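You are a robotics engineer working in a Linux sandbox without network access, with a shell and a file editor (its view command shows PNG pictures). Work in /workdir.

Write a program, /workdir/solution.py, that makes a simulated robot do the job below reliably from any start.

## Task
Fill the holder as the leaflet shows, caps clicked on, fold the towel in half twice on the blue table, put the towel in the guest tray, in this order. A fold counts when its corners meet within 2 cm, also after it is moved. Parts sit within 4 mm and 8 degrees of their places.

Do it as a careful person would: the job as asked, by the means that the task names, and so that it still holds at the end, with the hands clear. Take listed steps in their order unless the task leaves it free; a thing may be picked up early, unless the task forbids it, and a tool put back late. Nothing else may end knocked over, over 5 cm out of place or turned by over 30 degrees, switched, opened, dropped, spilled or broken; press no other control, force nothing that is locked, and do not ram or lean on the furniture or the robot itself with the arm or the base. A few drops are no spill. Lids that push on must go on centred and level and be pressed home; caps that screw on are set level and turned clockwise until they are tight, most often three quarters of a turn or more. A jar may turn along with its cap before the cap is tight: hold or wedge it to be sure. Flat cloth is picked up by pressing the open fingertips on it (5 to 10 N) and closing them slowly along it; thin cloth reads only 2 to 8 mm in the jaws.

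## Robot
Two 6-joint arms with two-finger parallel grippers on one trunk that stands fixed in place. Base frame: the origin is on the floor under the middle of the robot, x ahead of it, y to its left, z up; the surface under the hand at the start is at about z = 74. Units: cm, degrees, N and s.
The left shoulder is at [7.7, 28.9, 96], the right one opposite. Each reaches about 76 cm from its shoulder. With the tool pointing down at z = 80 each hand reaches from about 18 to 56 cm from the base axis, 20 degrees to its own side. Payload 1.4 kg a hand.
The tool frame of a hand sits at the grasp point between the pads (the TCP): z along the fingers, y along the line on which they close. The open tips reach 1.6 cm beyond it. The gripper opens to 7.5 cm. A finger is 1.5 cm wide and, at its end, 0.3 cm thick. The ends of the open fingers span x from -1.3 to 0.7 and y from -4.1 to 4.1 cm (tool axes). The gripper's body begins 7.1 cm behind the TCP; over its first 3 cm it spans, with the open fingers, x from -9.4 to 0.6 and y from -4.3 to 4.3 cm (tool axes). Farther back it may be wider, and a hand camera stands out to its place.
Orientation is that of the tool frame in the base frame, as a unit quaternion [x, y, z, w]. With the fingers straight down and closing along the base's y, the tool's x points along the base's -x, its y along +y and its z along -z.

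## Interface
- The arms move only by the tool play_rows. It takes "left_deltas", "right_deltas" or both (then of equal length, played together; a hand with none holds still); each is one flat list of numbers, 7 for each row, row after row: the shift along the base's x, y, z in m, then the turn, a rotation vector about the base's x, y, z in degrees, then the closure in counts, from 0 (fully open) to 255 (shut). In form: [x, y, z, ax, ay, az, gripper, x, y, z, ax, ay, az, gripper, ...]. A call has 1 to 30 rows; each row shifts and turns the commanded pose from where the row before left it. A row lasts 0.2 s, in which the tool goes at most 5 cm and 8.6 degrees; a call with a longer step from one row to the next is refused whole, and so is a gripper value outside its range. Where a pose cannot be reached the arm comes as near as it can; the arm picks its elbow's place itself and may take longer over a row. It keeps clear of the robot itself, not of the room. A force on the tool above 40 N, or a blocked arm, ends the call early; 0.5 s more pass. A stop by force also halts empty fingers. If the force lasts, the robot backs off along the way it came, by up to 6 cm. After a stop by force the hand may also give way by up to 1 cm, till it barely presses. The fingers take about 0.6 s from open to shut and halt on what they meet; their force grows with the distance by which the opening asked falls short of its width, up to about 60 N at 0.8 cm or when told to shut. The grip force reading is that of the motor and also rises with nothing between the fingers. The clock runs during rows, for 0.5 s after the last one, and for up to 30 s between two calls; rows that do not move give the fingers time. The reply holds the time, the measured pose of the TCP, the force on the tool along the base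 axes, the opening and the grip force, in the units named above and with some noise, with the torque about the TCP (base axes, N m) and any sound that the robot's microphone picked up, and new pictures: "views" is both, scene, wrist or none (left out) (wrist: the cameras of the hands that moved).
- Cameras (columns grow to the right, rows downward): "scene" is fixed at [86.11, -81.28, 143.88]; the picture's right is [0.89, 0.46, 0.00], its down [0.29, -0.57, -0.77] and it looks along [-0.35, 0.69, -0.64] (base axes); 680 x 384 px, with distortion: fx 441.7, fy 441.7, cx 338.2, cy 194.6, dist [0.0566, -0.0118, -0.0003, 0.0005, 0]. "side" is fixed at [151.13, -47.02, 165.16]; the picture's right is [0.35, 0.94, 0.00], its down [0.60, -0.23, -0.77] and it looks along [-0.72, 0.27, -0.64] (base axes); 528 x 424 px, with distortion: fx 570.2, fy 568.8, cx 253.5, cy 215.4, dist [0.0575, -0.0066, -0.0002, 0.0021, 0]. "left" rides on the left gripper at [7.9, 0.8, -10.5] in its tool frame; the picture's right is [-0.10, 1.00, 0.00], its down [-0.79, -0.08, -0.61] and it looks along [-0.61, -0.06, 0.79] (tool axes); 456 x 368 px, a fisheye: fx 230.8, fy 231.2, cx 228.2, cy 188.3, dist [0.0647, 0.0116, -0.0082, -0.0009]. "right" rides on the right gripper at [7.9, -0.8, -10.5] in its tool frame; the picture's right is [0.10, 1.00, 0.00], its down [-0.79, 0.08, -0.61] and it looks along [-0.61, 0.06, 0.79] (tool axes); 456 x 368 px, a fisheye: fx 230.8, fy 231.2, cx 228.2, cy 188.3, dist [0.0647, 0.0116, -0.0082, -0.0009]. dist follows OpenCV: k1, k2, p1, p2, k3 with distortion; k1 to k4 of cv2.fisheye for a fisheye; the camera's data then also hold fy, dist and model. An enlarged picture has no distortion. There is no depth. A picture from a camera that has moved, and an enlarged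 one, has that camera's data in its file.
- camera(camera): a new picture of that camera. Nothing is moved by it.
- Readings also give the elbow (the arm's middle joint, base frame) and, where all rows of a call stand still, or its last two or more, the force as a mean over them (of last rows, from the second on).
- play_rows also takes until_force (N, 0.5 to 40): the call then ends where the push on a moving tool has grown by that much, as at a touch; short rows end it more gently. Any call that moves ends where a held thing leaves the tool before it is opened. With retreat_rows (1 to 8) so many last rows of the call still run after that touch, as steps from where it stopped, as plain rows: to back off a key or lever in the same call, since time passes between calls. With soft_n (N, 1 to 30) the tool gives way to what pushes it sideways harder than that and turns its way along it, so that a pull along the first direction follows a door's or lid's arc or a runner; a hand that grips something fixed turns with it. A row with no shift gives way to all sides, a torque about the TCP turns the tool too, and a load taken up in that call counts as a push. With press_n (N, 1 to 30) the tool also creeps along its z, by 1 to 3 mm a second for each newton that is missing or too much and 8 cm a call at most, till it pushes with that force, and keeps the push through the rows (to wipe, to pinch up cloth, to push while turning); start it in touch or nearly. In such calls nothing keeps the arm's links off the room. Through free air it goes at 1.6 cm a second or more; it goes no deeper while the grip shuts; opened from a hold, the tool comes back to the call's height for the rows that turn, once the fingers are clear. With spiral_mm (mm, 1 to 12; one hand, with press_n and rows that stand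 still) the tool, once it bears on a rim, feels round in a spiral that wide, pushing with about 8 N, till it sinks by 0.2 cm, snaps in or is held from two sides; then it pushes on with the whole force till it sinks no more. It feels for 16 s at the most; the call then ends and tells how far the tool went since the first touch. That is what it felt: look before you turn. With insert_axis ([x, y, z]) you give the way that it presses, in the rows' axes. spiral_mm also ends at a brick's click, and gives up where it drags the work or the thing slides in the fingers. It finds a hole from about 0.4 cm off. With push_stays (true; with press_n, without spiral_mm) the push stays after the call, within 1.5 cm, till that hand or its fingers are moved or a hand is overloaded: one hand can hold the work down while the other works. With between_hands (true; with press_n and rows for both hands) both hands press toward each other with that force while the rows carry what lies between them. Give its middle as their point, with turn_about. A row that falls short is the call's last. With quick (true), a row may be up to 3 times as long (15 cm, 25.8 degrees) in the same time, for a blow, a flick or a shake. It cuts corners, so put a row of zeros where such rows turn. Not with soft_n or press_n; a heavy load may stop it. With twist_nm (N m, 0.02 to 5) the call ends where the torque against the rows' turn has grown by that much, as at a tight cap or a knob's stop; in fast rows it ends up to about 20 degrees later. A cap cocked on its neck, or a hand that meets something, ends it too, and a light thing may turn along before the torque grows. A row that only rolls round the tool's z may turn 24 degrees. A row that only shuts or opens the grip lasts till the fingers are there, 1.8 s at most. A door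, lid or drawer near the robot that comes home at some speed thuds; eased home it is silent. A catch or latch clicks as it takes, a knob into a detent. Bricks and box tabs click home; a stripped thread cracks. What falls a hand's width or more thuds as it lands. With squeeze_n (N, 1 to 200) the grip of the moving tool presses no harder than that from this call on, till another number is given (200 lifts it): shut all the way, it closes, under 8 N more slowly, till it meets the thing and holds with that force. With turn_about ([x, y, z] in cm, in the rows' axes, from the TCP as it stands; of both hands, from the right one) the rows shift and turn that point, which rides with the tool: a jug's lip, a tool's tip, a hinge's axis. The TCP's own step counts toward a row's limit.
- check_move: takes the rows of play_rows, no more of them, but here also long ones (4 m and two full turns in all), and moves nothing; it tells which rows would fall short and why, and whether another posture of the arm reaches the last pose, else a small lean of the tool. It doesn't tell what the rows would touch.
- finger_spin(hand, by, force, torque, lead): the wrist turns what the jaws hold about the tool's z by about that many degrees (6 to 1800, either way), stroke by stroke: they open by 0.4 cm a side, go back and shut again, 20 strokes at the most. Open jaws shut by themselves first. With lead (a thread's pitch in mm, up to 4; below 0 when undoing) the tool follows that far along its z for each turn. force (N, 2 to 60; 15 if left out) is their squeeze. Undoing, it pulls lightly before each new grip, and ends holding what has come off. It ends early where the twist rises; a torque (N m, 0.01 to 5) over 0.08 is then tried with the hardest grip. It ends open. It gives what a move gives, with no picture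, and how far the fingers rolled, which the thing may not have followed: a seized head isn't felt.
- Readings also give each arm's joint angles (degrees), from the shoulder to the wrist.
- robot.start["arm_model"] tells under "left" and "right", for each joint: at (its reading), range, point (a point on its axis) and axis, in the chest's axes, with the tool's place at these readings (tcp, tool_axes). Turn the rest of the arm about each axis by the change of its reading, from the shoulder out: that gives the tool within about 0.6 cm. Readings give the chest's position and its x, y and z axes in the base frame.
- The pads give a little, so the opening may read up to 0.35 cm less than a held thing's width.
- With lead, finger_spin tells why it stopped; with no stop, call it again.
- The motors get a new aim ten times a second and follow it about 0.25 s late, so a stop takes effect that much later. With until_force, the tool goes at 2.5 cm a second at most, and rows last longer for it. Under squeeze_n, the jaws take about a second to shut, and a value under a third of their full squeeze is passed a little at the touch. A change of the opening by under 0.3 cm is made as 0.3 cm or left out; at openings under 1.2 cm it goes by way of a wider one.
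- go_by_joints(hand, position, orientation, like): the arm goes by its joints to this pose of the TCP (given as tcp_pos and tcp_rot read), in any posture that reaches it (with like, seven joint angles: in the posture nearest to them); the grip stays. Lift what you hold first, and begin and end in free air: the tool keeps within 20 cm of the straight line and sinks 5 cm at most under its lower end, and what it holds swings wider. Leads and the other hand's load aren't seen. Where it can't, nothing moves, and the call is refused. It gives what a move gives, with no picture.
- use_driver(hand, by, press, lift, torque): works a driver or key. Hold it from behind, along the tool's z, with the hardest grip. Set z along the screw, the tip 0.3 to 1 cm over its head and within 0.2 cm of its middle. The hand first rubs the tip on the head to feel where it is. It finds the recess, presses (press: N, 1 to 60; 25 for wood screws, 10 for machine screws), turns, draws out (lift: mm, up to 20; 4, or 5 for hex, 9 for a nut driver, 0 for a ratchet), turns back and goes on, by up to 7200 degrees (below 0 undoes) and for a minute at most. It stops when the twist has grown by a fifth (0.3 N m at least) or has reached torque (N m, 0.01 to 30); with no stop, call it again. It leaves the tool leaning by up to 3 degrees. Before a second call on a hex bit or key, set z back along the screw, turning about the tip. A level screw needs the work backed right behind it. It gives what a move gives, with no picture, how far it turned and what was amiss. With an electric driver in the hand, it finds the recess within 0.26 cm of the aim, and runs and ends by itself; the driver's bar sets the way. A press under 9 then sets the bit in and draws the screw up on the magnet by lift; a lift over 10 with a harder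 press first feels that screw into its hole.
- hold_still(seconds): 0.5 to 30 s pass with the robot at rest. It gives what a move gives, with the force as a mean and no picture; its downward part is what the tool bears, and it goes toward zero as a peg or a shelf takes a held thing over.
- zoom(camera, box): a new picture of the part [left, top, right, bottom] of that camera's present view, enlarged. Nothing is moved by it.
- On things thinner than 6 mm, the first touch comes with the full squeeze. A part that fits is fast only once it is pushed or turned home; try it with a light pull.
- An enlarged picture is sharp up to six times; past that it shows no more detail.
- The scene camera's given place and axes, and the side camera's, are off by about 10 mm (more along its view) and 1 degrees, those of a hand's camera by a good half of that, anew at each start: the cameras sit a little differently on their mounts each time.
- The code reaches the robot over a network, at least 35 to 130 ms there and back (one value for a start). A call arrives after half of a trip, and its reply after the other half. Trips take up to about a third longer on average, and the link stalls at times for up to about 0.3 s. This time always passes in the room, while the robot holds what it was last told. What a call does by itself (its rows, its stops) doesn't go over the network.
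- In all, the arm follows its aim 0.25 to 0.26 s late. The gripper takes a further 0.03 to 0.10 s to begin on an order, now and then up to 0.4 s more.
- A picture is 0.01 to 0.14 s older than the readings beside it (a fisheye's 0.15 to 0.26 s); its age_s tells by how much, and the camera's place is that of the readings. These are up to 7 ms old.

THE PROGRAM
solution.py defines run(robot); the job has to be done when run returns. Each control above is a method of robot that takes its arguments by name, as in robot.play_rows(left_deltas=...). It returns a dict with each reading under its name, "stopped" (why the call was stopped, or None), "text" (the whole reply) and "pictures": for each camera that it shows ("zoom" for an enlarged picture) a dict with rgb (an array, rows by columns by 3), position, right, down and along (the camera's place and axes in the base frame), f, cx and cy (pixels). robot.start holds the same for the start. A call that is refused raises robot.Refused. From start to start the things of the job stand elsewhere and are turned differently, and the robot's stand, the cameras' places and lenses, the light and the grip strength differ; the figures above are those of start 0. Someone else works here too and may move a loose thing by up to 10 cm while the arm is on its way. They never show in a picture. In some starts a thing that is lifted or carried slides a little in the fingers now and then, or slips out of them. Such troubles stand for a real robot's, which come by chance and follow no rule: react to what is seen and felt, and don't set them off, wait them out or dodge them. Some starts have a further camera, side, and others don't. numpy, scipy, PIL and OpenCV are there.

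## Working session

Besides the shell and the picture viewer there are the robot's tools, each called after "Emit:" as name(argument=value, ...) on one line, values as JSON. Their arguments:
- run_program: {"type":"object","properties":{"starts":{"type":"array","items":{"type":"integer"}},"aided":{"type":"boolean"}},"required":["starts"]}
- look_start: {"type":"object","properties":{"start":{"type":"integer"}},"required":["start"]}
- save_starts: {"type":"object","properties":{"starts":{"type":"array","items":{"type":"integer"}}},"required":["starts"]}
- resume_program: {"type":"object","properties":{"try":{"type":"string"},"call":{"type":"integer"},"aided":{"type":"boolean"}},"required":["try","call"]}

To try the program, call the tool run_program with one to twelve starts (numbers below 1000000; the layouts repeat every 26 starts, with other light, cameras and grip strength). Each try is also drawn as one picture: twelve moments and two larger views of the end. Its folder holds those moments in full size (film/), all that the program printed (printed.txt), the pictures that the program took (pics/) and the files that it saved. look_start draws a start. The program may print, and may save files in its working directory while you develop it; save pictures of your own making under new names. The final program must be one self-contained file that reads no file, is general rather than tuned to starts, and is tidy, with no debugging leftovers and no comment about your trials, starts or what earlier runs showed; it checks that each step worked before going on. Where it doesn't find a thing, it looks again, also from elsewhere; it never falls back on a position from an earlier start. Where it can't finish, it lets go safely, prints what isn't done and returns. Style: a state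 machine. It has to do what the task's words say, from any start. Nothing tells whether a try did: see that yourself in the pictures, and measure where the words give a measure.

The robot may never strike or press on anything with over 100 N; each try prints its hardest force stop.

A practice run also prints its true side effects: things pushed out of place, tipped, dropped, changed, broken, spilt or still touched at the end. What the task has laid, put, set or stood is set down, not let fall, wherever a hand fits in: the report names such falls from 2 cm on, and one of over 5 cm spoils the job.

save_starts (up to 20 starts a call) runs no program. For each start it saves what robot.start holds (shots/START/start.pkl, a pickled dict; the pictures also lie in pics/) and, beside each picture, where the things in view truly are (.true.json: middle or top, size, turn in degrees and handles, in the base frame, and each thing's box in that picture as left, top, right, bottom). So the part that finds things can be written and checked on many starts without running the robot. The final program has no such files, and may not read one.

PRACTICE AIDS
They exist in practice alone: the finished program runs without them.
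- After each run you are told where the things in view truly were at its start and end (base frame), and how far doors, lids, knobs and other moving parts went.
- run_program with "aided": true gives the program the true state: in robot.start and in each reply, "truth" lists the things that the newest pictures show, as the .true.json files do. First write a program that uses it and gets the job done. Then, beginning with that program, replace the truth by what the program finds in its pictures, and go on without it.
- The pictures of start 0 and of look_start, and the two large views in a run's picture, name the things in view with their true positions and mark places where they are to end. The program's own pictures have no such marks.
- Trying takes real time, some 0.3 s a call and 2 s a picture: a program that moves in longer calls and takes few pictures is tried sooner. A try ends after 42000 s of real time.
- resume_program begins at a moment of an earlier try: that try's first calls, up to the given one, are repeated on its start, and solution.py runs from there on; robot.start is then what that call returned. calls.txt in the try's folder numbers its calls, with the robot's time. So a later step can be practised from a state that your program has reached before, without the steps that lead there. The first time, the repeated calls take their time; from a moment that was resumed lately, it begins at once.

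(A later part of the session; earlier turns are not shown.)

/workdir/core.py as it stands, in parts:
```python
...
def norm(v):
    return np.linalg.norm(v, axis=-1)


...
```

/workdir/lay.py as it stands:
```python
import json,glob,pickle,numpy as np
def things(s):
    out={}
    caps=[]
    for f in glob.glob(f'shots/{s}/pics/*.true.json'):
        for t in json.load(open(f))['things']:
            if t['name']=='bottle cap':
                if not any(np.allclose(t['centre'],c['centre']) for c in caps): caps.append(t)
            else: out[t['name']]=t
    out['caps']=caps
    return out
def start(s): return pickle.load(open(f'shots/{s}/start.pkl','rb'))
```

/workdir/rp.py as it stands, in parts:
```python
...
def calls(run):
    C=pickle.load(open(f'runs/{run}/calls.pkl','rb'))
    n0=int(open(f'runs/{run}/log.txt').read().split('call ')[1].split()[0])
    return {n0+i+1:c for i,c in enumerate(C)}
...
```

View /workdir/v/a.png

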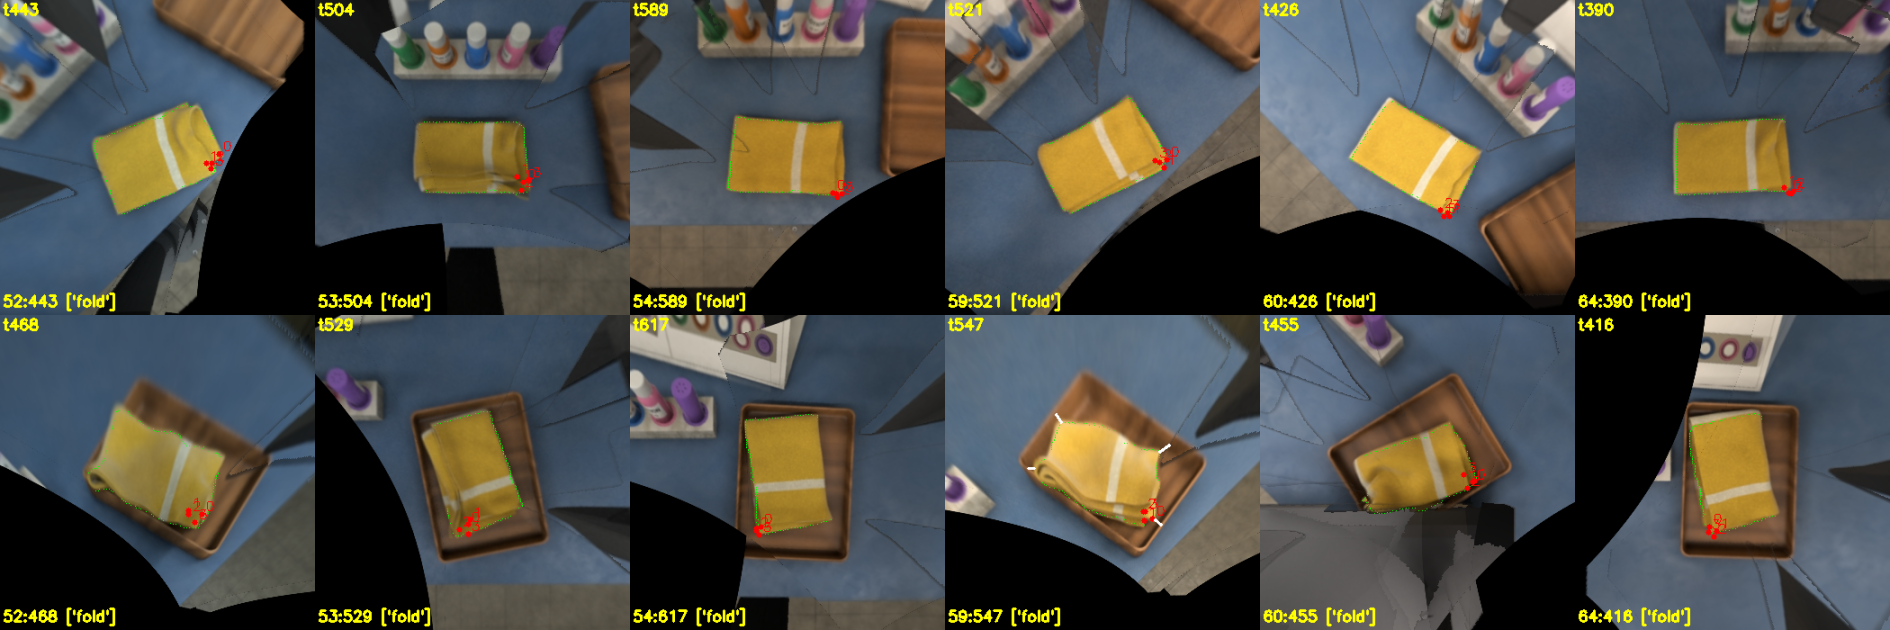

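```bash
cd /workdir && cat > mv.py <<'E'
"""when did things other than the towel move after the holder was filled: mv.py RUN"""
from rp import *
for r in [x for a in sys.argv[1:] for x in sorted(glob.glob(f'runs/{a}*'))]:
    run=r[5:]; C=calls(run); log={}; n0=None
    for l in open(r+'/log.txt'):
        if l[0].isdigit(): log[int(l.split()[0])]=l
        if l.startswith('== inspect') or l.startswith('== view_towel'): n0=n0 or int(l.split()[3])
        if l.startswith('=='): real=l.split()[-1]
    print(run,'towel from',n0,'of',max(C),'real',real); last={}
    for n,(c,k,rep) in C.items():
        for t in rep.get('truth') or []:
            if 'towel' in t['name'] or 'centre' not in t or 'cap' in t['name']: continue
            p=np.array(t['centre']); o=last.setdefault(t['name'],(p,n))
            if norm(p-o[0])>0.35:
                if n>(n0 or 1e9): print('  ',t['name'],o[1],'->',n,o[0],p,t.get('tilt'),log[n].split()[2:3])
                last[t['name']]=(p,n)
            else: last[t['name']]=(o[0],n)
E
python mv.py 056
```

```text
056_start52 towel from 278 of 469 real 1927
056_start53 towel from 220 of 530 real 2894
056_start54 towel from 225 of 618 real 3464
056_start56 towel from 294 of 696 real 3980
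056_start57 towel from 233 of 629 real 3595
   guest tray 595 -> 596 [ 48.1 -41.3  75.4] [ 51.1 -37.6  75.4] 0 ['spread_out>pinch>nip_hem']
   mini shampoo bottle 597 -> 598 [57.4 -0.9 78.6] [57.3 -0.6 78.4] 0 ['spread_out>sweep>sweep']
   mini body wash bottle 597 -> 598 [ 57.6 -12.1  78.4] [ 57.4 -11.7  78.4] 0 ['spread_out>sweep>sweep']
   mini lotion bottle 597 -> 598 [ 57.5 -17.6  78.5] [ 56.4 -16.4  78.7] 25 ['spread_out>sweep>sweep']
   talc shaker 597 -> 598 [ 57.6 -23.2  78.1] [ 49.1 -20.8  75.5] 91 ['spread_out>sweep>sweep']
   guest tray 597 -> 598 [ 51.1 -37.6  75.4] [ 32.2 -29.4 103.2] 8 ['spread_out>sweep>sweep']
   guest tray 598 -> 599 [ 32.2 -29.4 103.2] [ 32.1 -30.  103.3] 9 ['lay_out>stretch>widen']
   guest tray 599 -> 600 [ 32.1 -30.  103.3] [ 32.2 -30.8 103.3] 8 ['lay_out>stretch>widen']
   guest tray 600 -> 601 [ 32.2 -30.8 103.3] [ 32.1 -31.7 103.3] 8 ['lay_out>stretch>widen']
   guest tray 601 -> 602 [ 32.1 -31.7 103.3] [ 32.  -32.5 103.2] 8 ['lay_out>stretch>widen']
   guest tray 602 -> 603 [ 32.  -32.5 103.2] [ 32.  -33.2 103.2] 8 ['lay_out>stretch>widen']
   guest tray 603 -> 604 [ 32.  -33.2 103.2] [ 32.  -34.1 103.1] 8 ['lay_out>stretch>widen']
   guest tray 604 -> 605 [ 32.  -34.1 103.1] [ 32.  -33.3  99.5] 1 ['lay_out>sweep>sweep']
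   talc shaker 605 -> 606 [ 49.1 -20.8  75.5] [ 52.5 -20.4  75.5] 92 ['lay_out>sweep>sweep']
   bottle holder 597 -> 606 [ 57.5 -12.   75.2] [ 57.3 -11.7  75.2] 0 ['lay_out>sweep>sweep']
   guest tray 605 -> 606 [ 32.  -33.3  99.5] [ 61.9 -32.7  79.3] 10 ['lay_out>sweep>sweep']
   leaflet 597 -> 606 [79.7 -5.6 87.3] [82.3 -5.1 87.3] 0 ['lay_out>sweep>sweep']
   guest tray 606 -> 607 [ 61.9 -32.7  79.3] [ 61.4 -32.9  77.9] 9 ['spread_out>lay_out>release']
   guest tray 608 -> 609 [ 61.4 -32.9  77.9] [ 60.3 -33.1  76.8] 8 ['release>rise>line']
056_start59 towel from 356 of 576 real 2269
056_start60 towel from 235 of 456 real 1851
056_start64 towel from 252 of 417 real 1595
   guest tray 274 -> 280 [ 55.1 -38.5  75.4] [ 54.5 -38.4  75.4] 0 ['park>travel>pass_through']
   mini lotion bottle 404 -> 405 [ 57.4 -17.7  78.5] [ 57.9 -18.4  78.7] 18 ['lay_stack>sweep>sweep']
056_start66 towel from 227 of 424 real 1805
056_start70 towel from 305 of 701 real 3508
056_start71 towel from 228 of 588 real 3200
056_start76 towel from 1870 of 2031 real 5119
```

```bash
cd /workdir && sed -n '/^59[0-8] /p' runs/056_start57/log.txt | cut -c1-200; sed -n '/^40[3-9] /p' runs/056_start64/log.txt | cut -c1-200; grep -c . runs/056_start76/log.txt; grep -E '^==|TROUBLE' runs/056_start76/log.txt | awk '{print $2}' | uniq -c | awk '{printf "%s:%s ",$2,$1}' | cut -c1-700; echo; grep -E '^   way' runs/056_start76/log.txt | sed -n '8,14p;60,62p' | cut -c1-200
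```

```text
590 t1165 pinch>travel>pass_through 13  r [ 37.87 -28.62  86.41] F[ 1.3 -0.8  0.7] gap 3.5/0.2 
591 camera right spread_out>pinch>look
592 t1167 pinch>nip_hem>line 4  r [ 38.69 -30.08  80.62] F[-0.4  0.2 -0.1] gap 3.5/0.1 
593 t1168 pinch>nip_hem>approach 4  r [ 38.65 -30.17  78.  ] F[0.1 0.3 0.6] gap 3.5/0.1 
594 t1170 pinch>nip_hem>line 4  r [ 38.85 -29.87  76.35] F[-0.6 -0.7  4.7] gap 3.5/0.8 
595 t1171 pinch>nip_hem>grip 3 {'squeeze_n': 200, 'press_n': 6, 'insert_axis': [0, 0, -1]} r [ 38.85 -29.91  76.34] F[-1.6  0.1  5.9] gap 3.5/0.1 
596 t1173 spread_out>pinch>nip_hem 10 {'press_n': 6, 'insert_axis': [0, 0, -1]} r [ 38.39 -29.49  76.43] F[-1.8 -0.3  7.3] gap 1.34/34.8 
597 t1174 spread_out>pinch>nip_hem 2  r [ 38.4  -29.49  76.43] F[-1.3 -0.7  9.3] gap 1.34/35.4 
598 t1180 spread_out>sweep>sweep 25  l [ 21.   14.7 104.1] F[ 1.3 -0.3  0. ] gap 0.42/55.9 r [ 20.12 -20.91 102.62] F[ 0.7 -0.6 -3.2] gap 0.48/54.8 
403 t699 take_stack>grip_edge>nip_hem 2  r [32.77 -3.49 77.06] F[ 0.2 -2.2  5.9] gap 1.27/33.4 
404 t702 take_stack>sweep>sweep 12  r [31.72  9.19 97.99] F[-1.  -0.9 -0.9] gap 1.24/32.3 
405 t709 lay_stack>sweep>sweep 28  r [ 64.51 -37.36  97.81] F[ 0.  -0.4 -0.9] gap 1.19/31.7 
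406 camera right stow>lay_stack>look
407 camera side stow>lay_stack>fixed_views
408 camera scene stow>lay_stack>fixed_views
409 t714 lay_stack>sweep>sweep 20  r [ 48.63 -37.05  78.2 ] F[-1.1  0.2  3.5] gap 0.81/49.9 
3126
survey:1 choose:1 pick:1 put:1 choose:1 pick:1 put:1 choose:1 pick:1 put:1 choose:1 pick:1 put:1 choose:1 pick:1 put:1 choose:1 pick:1 put:1 choose:1 pick:1 the:1 recover:1 choose:1 pick:1 put:1 choose:1 pick:1 put:1 choose:1 pick:1 put:1 choose:1 pick:1 put:1 choose:1 pick:1 put:1 choose:1 pick:1 put:1 choose:1 pick:1 put:1 choose:1 pick:1 put:1 choose:1 pick:1 put:1 choose:1 pick:1 put:1 choose:1 pick:1 put:1 choose:1 pick:1 put:1 choose:1 pick:1 put:1 choose:1 pick:1 put:1 choose:1 pick:1 put:1 choose:1 pick:1 put:1 choose:1 pick:1 put:1 choose:1 pick:1 put:1 choose:1 pick:1 put:1 choose:1 pick:1 put:1 choose:1 pick:1 put:1 choose:1 pick:1 put:1 choose:1 pick:1 put:1 choose:1 pick:1 put:1

   way cap left slant 20.0 [63.14  0.  ] [-37.82   0.  ] cost 4.9 final True at [28.2  31.22 74.  ] to [46.99 -1.82 81.  ]
   way cap left slant 135.0 [101.51 180.  ] [45. 90.] cost 20.3 final False at [41.22 37.17 74.  ] to [33. 57. 74.]
   way cap left slant 90.0 [45.49 90.  ] [56.31 90.  ] cost 6.2 final False at [33.22 57.23 74.  ] to [24. 57. 74.]
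   way cap left slant 90.0 [56.24 90.  ] [56.31 90.  ] cost 6.2 final False at [23.96 56.91 74.  ] to [24. 57. 74.]
   way cap left slant 90.0 [56.47 90.  ] [56.31 90.  ] cost 6.2 final False at [24.02 57.02 74.  ] to [24. 57. 74.]
   way cap left slant 90.0 [56.98 90.  ] [56.31 90.  ] cost 6.2 final False at [23.99 57.13 74.  ] to [24. 57. 74.]
   way cap left slant 90.0 [55. 90.] [56.31 90.  ] cost 6.2 final False at [23.98 56.99 74.  ] to [24. 57. 74.]
   way cap left slant 90.0 [55.46 90.  ] [56.31 90.  ] cost 6.2 final False at [24.13 56.92 74.  ] to [24. 57. 74.]
   way cap left slant 90.0 [57.41 90.  ] [56.31 90.  ] cost 6.2 final False at [24.15 56.92 74.  ] to [24. 57. 74.]
   way cap left slant 90.0 [55.34 90.  ] [56.31 90.  ] cost 6.2 final False at [24.14 57.   74.  ] to [24. 57. 74.]
```

```bash
cd /workdir && cat src/f_holder.py
```

```text
# ---------------------------------------------------------------------------------------------
# Looking round, and carrying bottles and caps
# ---------------------------------------------------------------------------------------------

# The fingers' slant against a thing's own axis, and their tilt in the room that the table allows.
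SLANTS = (-135, -90, -46, -40, -32, -22, -12, 0, 10, 20, 30, 38, 45, 50, 52.5, 54.5, 60, 65, 90, 135)
TILT_RANGE = (-46, 65)
SWIVELS = np.arange(-105, 106, 15)
CAMERA_ON_TOOL = np.array([7.9, 0, -10.5])
FREE_SIGHT = np.array([-0.26, 0, 0.965])
CAP_SEAT = 6.2
# Where the load is first set on a rim, along and across the hand's heading: a soft wrist slides it ahead.
STARTS = ((-0.22, 0, 0), (-0.22, 0.3, 0), (-0.22, -0.3, 0))


def in_sight(poses, target):
    """Whether the hand's camera sees the target past the robot's body."""
    return body_gap(np.linspace(place(poses @ shift(CAMERA_ON_TOOL)), target, 16, axis=-2)).min(-1) > 0.5


def viewpoints(arm, target, distances=(22, 28, 35)):
    """Free poses, with their joint angles, from which the hand's camera sees the target past the fingers."""
    swivel, tilt, roll, distance = grid([-70, -35, 0, 35, 70], [-30, -15, 0, 20, 40], [-45, 0, 45], distances).T
    poses = tool_pose(target, arm.heading_to(target) + swivel, tilt, roll)
    poses = poses @ shift(-CAMERA_ON_TOOL - np.outer(distance, FREE_SIGHT))
    angles, slack = arm.reach(poses)
    poses, angles = poses[slack > 4], angles[slack > 4]
    free = (arm.room(angles) > 1.5) & in_sight(poses, target)
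    return poses[free], angles[free]


def look_at(arm, target, distances=(22, 28, 35), novelty=1.0, steep=0.0):
    """Looks at a point from a posture that is near at hand yet unlike the earlier ones."""
    poses, angles = viewpoints(arm, target, distances)
    earlier = np.array([shot[1] for shot in arm.calibration.shots[arm.hand]])
    news = norm((angles[:, None] - earlier) * (1.5, 1.5, 1.5, 1, 1, 0.6)).min(1)
    slant = np.degrees(np.arccos(unit(place(poses @ shift(CAMERA_ON_TOOL)) - target)[:, 2]))
    for index in np.argsort(0.3 * norm(angles - arm.angles) - novelty * np.minimum(news, 70) + steep * slant)[:3]:
        try:
            arm.route(angles[index])
        except Trouble:
            continue
        arm.travel(poses[index], FULL_OPENING if arm.load is None else None)
        return arm.look()
    return None


def look_with_either(arms, target, novelty, steep=0.0):
    """A picture of a point by the hand that is better placed for it, or none."""
    for arm in sorted(arms, key=lambda arm: abs(norm(target[:2] - arm.linkage.base[:2]) - 25)):
        if len(viewpoints(arm, target)[0]) or norm(place(arm.other.pose) - target) < 35:
            arm.other.park()
            arm.rise()
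            view = look_at(arm, target, (28, 34, 40) if steep else (22, 28, 35), novelty, steep)
            if view:
                return [view]
    return []


def grasp_on(kind, slant):
    """The tool's pose in a thing's axes: a bottle is held by its far end, a cap with the very tips."""
    flip = 180.0 * (abs(slant) > 90)
    slant = wrap(slant - flip)
    sine, cosine = np.sin(np.radians(slant)), np.cos(np.radians(slant))
    if kind == CAP:
        height, back = 0.4 + 0.65 * abs(sine) + 1.6 * cosine, 0.9 * sine
    else:
        height, back = np.where(abs(slant) > 47, 4.9, 4.3), 0.55 * sine
    middle = middle_of(kind)
    return shift(middle) @ turn(1, flip) @ tool_pose(np.stack([-back, 0 * back, height], -1) - middle, 0, slant)


def stances(arm, foot, attitude, heading=None):
    """Headings and attitudes under which a thing can be gripped; a thing yet to be laid points away."""
    around = arm.heading_to(foot) + SWIVELS
    if attitude != 90:
        return grid(np.r_[around, 0, 90 * arm.linkage.side], [attitude])
    if heading is None:
        return np.r_[grid(around[abs(SWIVELS) < 80], [90]), grid(around[abs(SWIVELS) > 100], [-90])]
    return np.array([[heading, 90], [heading + 180, -90]])


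def grasp_options(arms, kind, foot, margin, skip, attitude=0, heading=None):
    """For each hand and slant, the cheapest stance in which the hand can come down on a thing here."""
    options = {}
    for arm in arms:
        choices = np.array([(slant, *stance) for slant in SLANTS for stance in stances(arm, foot, attitude, heading)
                            if TILT_RANGE[0] <= wrap(slant - stance[1]) <= TILT_RANGE[1]])
        slant, headings, attitudes = choices.T
        poses = resting(kind, foot, headings, attitudes) @ grasp_on(kind, slant)
        rise = CEILING + 1.5 - foot[2] if foot[2] < CEILING - 3 else 4.5
        angles, slack = arm.reach(raised(poses, np.linspace(0, 1, 5)[:, None] * rise))
        slack = np.minimum(slack[:3].min(0), slack.min(0) + 1.2)
        usable = np.flatnonzero(slack > 0.6)
        if not len(usable):
            continue
        opening = width_of(kind) + margin
        centres, radii = arm.balls(angles[:, usable], opening, loaded=False)
        things = np.minimum(arm.scene.gap(centres, skip), centres[..., 2] - TABLE_Z + 0.2 + 9 * (radii < 1.3)) - radii
        things = things.min((0, 2))
        body, least = (arm.body_room(angles[:, usable], opening, guard).min(0) for guard in (0.9, 0.2))
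        towel = (arm.scene.heap_gap(centres[0]) - radii).min(-1)
        costs = (1.5 / np.clip(things, 0.1, 2.5) + 0.5 / np.clip(body, 0.1, 2) + 12 * np.clip(0.1 - body, 0, 1)
                 + 0.8 * np.clip(1 - towel, 0, 4)
                 + 6 / np.clip(slack[usable], 1, 12) + abs(wrap(slant - attitudes)[usable] - 5) / 25
                 + abs(wrap(headings[usable] - arm.heading_to(foot))) / 90
                 + 6 * ~in_sight(raised(poses[usable], 2.0), foot + UP))
        for index in np.argsort(-costs):
            if things[index] > 0.3 and least[index] > 0.1:
                options[arm, slant[usable[index]]] = (costs[index], choices[usable[index], 1:])
    return options


class Carry:
    """One way to take a thing from where it rests to a target: hand, slant and both stances."""

    def __init__(self, thing, key, pick, target, put, final):
        self.thing, (self.arm, self.slant), self.target, self.final = thing, key, target, final
        self.cost, self.pick, self.put = pick[0] + put[0], pick[1], put[1]
        self.setbacks, self.snaps = 0, self.arm.link.snaps

    @property
    def snapped(self):
        return self.thing.kind == CAP and self.final and self.arm.link.snaps > self.snaps


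def pick_options(arms, thing):
    scene = arms[0].scene
    return grasp_options(arms, thing.kind, scene.foot(thing), 2.4, [thing], thing.attitude, scene.heading(thing))


def cheapest_carry(thing, picks, target, puts, final=False):
    carries = [Carry(thing, key, picks[key], target, puts[key], final) for key in picks if key in puts]
    return min(carries, key=lambda way: way.cost, default=None)


def relay(arms, thing, picks, puts=None, attitude=0):
    """A carry to a free place on the table; with `puts`, one from which another grasp reaches the goal."""
    scene = arms[0].scene
    spots = grid(np.arange(24, 66, 3), np.arange(-30, 60, 3), [TABLE_Z])
    room = np.minimum(scene.gap(spots + UP, [thing]), scene.heap_gap(spots + UP)) - 2.5 * (attitude == 90)
    free = (room > 3.5) & (scene.inset(spots) > 5)
    awkward = -2 * np.minimum(room, 7)
    for options in (picks, puts) if puts else (picks,):
        usual = [abs(norm(spots[:, :2] - arm.linkage.base[:2]) - (34 if attitude else 42 + 0.3 * slant))
                 for arm, slant in options if attitude or abs(slant) < 90]
        awkward = awkward + np.maximum(np.min(usual or [0], 0), 6)
    best, tried = None, []
    for target in spots[free][np.argsort(awkward[free])]:
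        if all(norm(target - other) > 4 for other in tried):
            tried.append(target)
            there = grasp_options(arms, thing.kind, target, 2.4, [thing], attitude)
            way = cheapest_carry(thing, picks, target, there)
            onward = cheapest_carry(thing, there, None, puts) if puts else way
            if way and onward and (best is None or way.cost + onward.cost < best.cost):
                way.cost += onward.cost
                best = way
        if len(tried) >= (8 if best else 30):
            break
    return best


def plan_carry(arms, thing, target, bottle):
    """The best next carry of a thing toward its target: straight there, or by way of the table."""
    picks, puts = pick_options(arms, thing), grasp_options(arms, thing.kind, target, 1.0, [thing, bottle])
    if not picks or not puts:
        return None
    way = cheapest_carry(thing, picks, target, puts, True)
    if way is None or way.cost > 14:
        other = relay(arms, thing, picks, puts)
        way = other if way is None or (other and other.cost < way.cost - 2) else way
    if way is None and thing.attitude:
        way = relay(arms, thing, picks) or relay(arms, thing, picks, None, 90)
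    return way


def pick_up(way):
    """Comes down on a thing, looking on the way, grips it and lifts it."""
    arm, thing, scene = way.arm, way.thing, way.arm.scene
    opening, planned = width_of(thing.kind) + 2.4, scene.foot(thing)
    lay, attitude = scene.heading(thing), thing.attitude
    nominal = grasp_on(thing.kind, way.slant)

    def grasp():
        turned = wrap(scene.heading(thing) - lay) * (attitude == 90)
        moved = norm(scene.foot(thing) - planned) > 1.5 or abs(turned) > 20 or thing.attitude != attitude
        if moved or thing not in scene.things:
            raise Trouble(f'the {NAMES[thing.kind]} is not as it was seen before')
        return resting(thing.kind, scene.foot(thing), way.pick[0] + turned, way.pick[1]) @ nominal

    arm.other.park()
    views = [] if in_sight(raised(grasp(), 2.0), planned + UP) else [look_at(arm, planned, novelty=0)]
    arm.travel(arm.lifted(grasp(), opening), opening)
    views.append(arm.look())
    arm.approach(raised(grasp(), 3.5 if attitude == 90 else 2.0))
    views.append(arm.look())
    if not any(view and scene.shows(view, thing) for view in views):
        scene.lose(thing, planned)
    arm.approach(grasp(), 1.0)
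    arm.look()
    if norm(arm.miss(grasp())) > 0.25:
        arm.line(grasp())
    arm.grip(0, squeeze_n=45 if thing.kind == CAP else 30)
    if abs(arm.gap - width_of(thing.kind) + 0.15) > 0.5:
        gap = arm.gap
        arm.grip(opening)
        scene.lose(thing, planned)
        raise Trouble(f'the fingers closed to {gap} cm on the {NAMES[thing.kind]}')
    error = difference(np.eye(4), inverse(arm.pose) @ grasp())
    arm.load, arm.grasp = thing, twist(error * (1, 0, 1, 0, 1, 0)) @ inverse(nominal)
    scene.things.remove(thing)
    arm.rise()
    check_load(arm)


def check_load(arm):
    """Looks whether the held thing is still there and whether it has slid down between the fingers."""
    kind, view = arm.load.kind, arm.look()
    if arm.gap < width_of(kind) - 0.9:
        raise Trouble(f'the {NAMES[kind]} has left the fingers')
    held = arm.pose @ arm.grasp
    freedom = np.c_[[-UP, 0.02 * arm.pose[:3, 1]], np.zeros((2, 3))]
    fits = [fit_outline(view, shape_of(kind), raised(held, -slide), freedom, 0.5) for slide in (0, 0.6, 1.2)]
    pose, quality, spread = max(fits, key=lambda fit: np.linalg.eigvalsh(fit[2])[0])
    slide = held[2, 3] - pose[2, 3]
    plain_to_see = unit(view.eye - place(held))[2] < 0.9 and quality > 0.25 and np.linalg.eigvalsh(spread)[0] > 3
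    if plain_to_see and 0.25 < abs(slide) < 1.5:
        arm.grasp = inverse(arm.pose) @ raised(held, -slide)


def let_go(arm, margin=1.0):
    arm.grip(width_of(arm.load.kind) + margin)
    arm.load = None


def load_foot(arm):
    return place(arm.pose @ arm.grasp)


def bring(way, target):
    """Carries the load over a target, which may change with each look. Gives the pose at an offset from it."""
    arm, planned = way.arm, target()

    def over(offset):
        if norm(target() - planned) > 2:
            raise Trouble('the holder has been moved')
        return resting(arm.load.kind, target() + offset, *way.put) @ inverse(arm.grasp)

    arm.travel(arm.lifted(over(3.5 * UP), arm.gap))
    check_load(arm)
    return over


def set_down(way):
    arm, kind = way.arm, way.thing.kind
    over = bring(way, lambda: way.target)
    arm.approach(over(1.5 * UP))
    arm.line(over(-0.3 * UP), 0.5)
    middle = carry(arm.pose @ arm.grasp, middle_of(kind))
    thing = arm.scene.add(kind, middle, 1.3, 1.0, *way.put)
    thing.failures, thing.votes = way.thing.failures, 1
    let_go(arm, 2.4)
    arm.rise()
    arm.look()


def feel_round(way, pose_at, rim):
    """Bears lightly on the rim and feels round in a growing spiral. Tells whether the load has sunk in."""
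    arm, heights = way.arm, []
    arm.line(pose_at(0 * UP), 0.4)
    for stroke in range(7):
        heights.append(load_foot(arm)[2] - rim)
        if way.snapped or heights[-1] < np.clip(max(heights) - 0.45, -0.65 + 0.1 * (stroke > 0), -0.38):
            return True
        turns = stroke + np.arange(1, 7) / 6
        spiral = level(180 - 270 * turns) * (1, 1.5, 0) * (0.3 + 0.12 * turns[:, None])
        if stroke < 6:
            arm.pass_by([pose_at(offset) for offset in carry(turn(2, way.put[0]), spiral)])
    return False


def fit_in(way, target, depth):
    """Lowers the load into (or over) an opening of this depth. Gives the pose in which it would be home."""
    arm, over = way.arm, bring(way, target)
    for start in carry(turn(2, way.put[0]), STARTS) + depth * UP:
        arm.approach(over(start + 1.5 * UP))
        arm.look()
        arm.approach(over(start + 0.6 * UP), 0.7)
        sunk = feel_round(way, lambda offset: over(start + offset - 1.1 * UP), target()[2] + depth)
        arm.scene.renew_holder(sigma=0.15)
        if sunk:
            arm.line(over((depth - 1) * UP), 0.5)
            return over(0 * UP)
        arm.line(arm.lifted(over(start + 3 * UP), arm.gap))
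        check_load(arm)
    raise Trouble(f'the {NAMES[arm.load.kind]} does not go into its place')


def seat_bottle(way):
    arm, scene, kind = way.arm, way.arm.scene, way.thing.kind
    arm.line(raised(fit_in(way, lambda: scene.hole(kind), HOLDER_TOP - SEAT_Z), -0.1), 0.5)
    scene.add(kind, scene.hole(kind), 2.0, 0.15).seated = True
    let_go(arm)
    arm.rise()
    arm.look()


def press_cap(way, bottle):
    """Sets the cap over the neck and bears down on it, harder and harder, till it snaps."""
    arm, scene = way.arm, way.arm.scene
    fit_in(way, lambda: scene.foot(bottle) + CAP_SEAT * UP, 1.0)
    touching, foot, force = arm.read_pose, load_foot(arm), 0
    while force < 34 and not way.snapped and norm(load_foot(arm) - foot) < 0.5 + 0.065 * force:
        harder = force + (10 if force == 0 else 5)
        arm.push(touching, foot, (force, harder))
        force = harder
    if force:
        arm.push(touching, foot, (force, 0))
    scene.renew_holder()
    if not way.snapped:
        raise Trouble(f'the cap does not snap onto the {NAMES[bottle.kind]}')
    bottle.capped = True
    let_go(arm)
    arm.rise()
    arm.look()
```

```bash
cd /workdir && grep -E '^   way|TROUBLE|== s' runs/056_start76/log.txt | awk 'NR<9 || /final True|TROUBLE|== s/ || !/slant 90.0/' | cut -c1-150 | uniq | tail -32; ls runs/056_start76/snap | sort -n | sed -n '24,32p' | tr '\n' ' '
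```

```text
== survey call 0 real 0
   way talc right slant 30.0 [55.12  0.  ] [22.34  0.  ] cost 5.7 final True at [39.25 17.69 74.  ] to [ 46.75 -13.26  74.8 ]
   way lotion right slant 10.0 [68.47  0.  ] [43.71  0.  ] cost 5.4 final True at [24.46 16.79 74.  ] to [46.89 -7.6  74.8 ]
   way body wash left slant 20.0 [8.39 0.  ] [-68.05   0.  ] cost 5.6 final True at [46.84 36.03 74.  ] to [46.91 -2.01 74.8 ]
   way hair oil left slant 20.0 [2.29 0.  ] [-62.78   0.  ] cost 5.1 final True at [54.89 31.96 74.  ] to [46.95  3.62 74.8 ]
   way shampoo left slant 10.0 [-5.43  0.  ] [-86.81   0.  ] cost 4.6 final True at [35.69 27.18 74.  ] to [47.01  9.28 74.8 ]
   way cap left slant 30.0 [-18.77   0.  ] [-42.52   0.  ] cost 4.8 final True at [33.38 20.69 74.  ] to [47.07 -7.67 81.  ]
   way cap left slant 20.0 [11.99  0.  ] [-37.85   0.  ] cost 4.2 final True at [39.01 37.01 74.  ] to [46.96 -1.82 81.  ]
   TROUBLE the left arm stopped: stopped in row 6 (left hand): the held thing left the tool; the commanded pose is now the measured one
   way cap left slant 20.0 [63.14  0.  ] [-37.82   0.  ] cost 4.9 final True at [28.2  31.22 74.  ] to [46.99 -1.82 81.  ]
   way cap left slant 135.0 [101.51 180.  ] [45. 90.] cost 20.3 final False at [41.22 37.17 74.  ] to [33. 57. 74.]
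   way cap left slant 65.0 [57.23 90.  ] [-32.68   0.  ] cost 12.6 final True at [23.82 56.83 74.  ] to [46.98  3.71 81.  ]
== search call 1800 real 3962
== search call 1803 real 3967
== search call 1805 real 3969
== search call 1807 real 3972
== search call 1809 real 3974
== search call 1811 real 3976
== search call 1813 real 3978
== search call 1815 real 3980
== search call 1817 real 3983
== search call 1819 real 3985
== search call 1821 real 3987
== shift_towel call 1821 real 3987
== search call 1846 real 4127
   way cap left slant 10.0 [-33.62   0.  ] [-26.94   0.  ] cost 3.5 final True at [32.69 12.26 74.  ] to [46.75  9.29 81.  ]
== spread_out call 1885 real 4208
== shake_out call 1885 real 4208
== spread_out call 1905 real 4356
== stow call 2005 real 4944
244.pkl 251.pkl 260.pkl 267.pkl 276.pkl 283.pkl 292.pkl 299.pkl 308.pkl 
```

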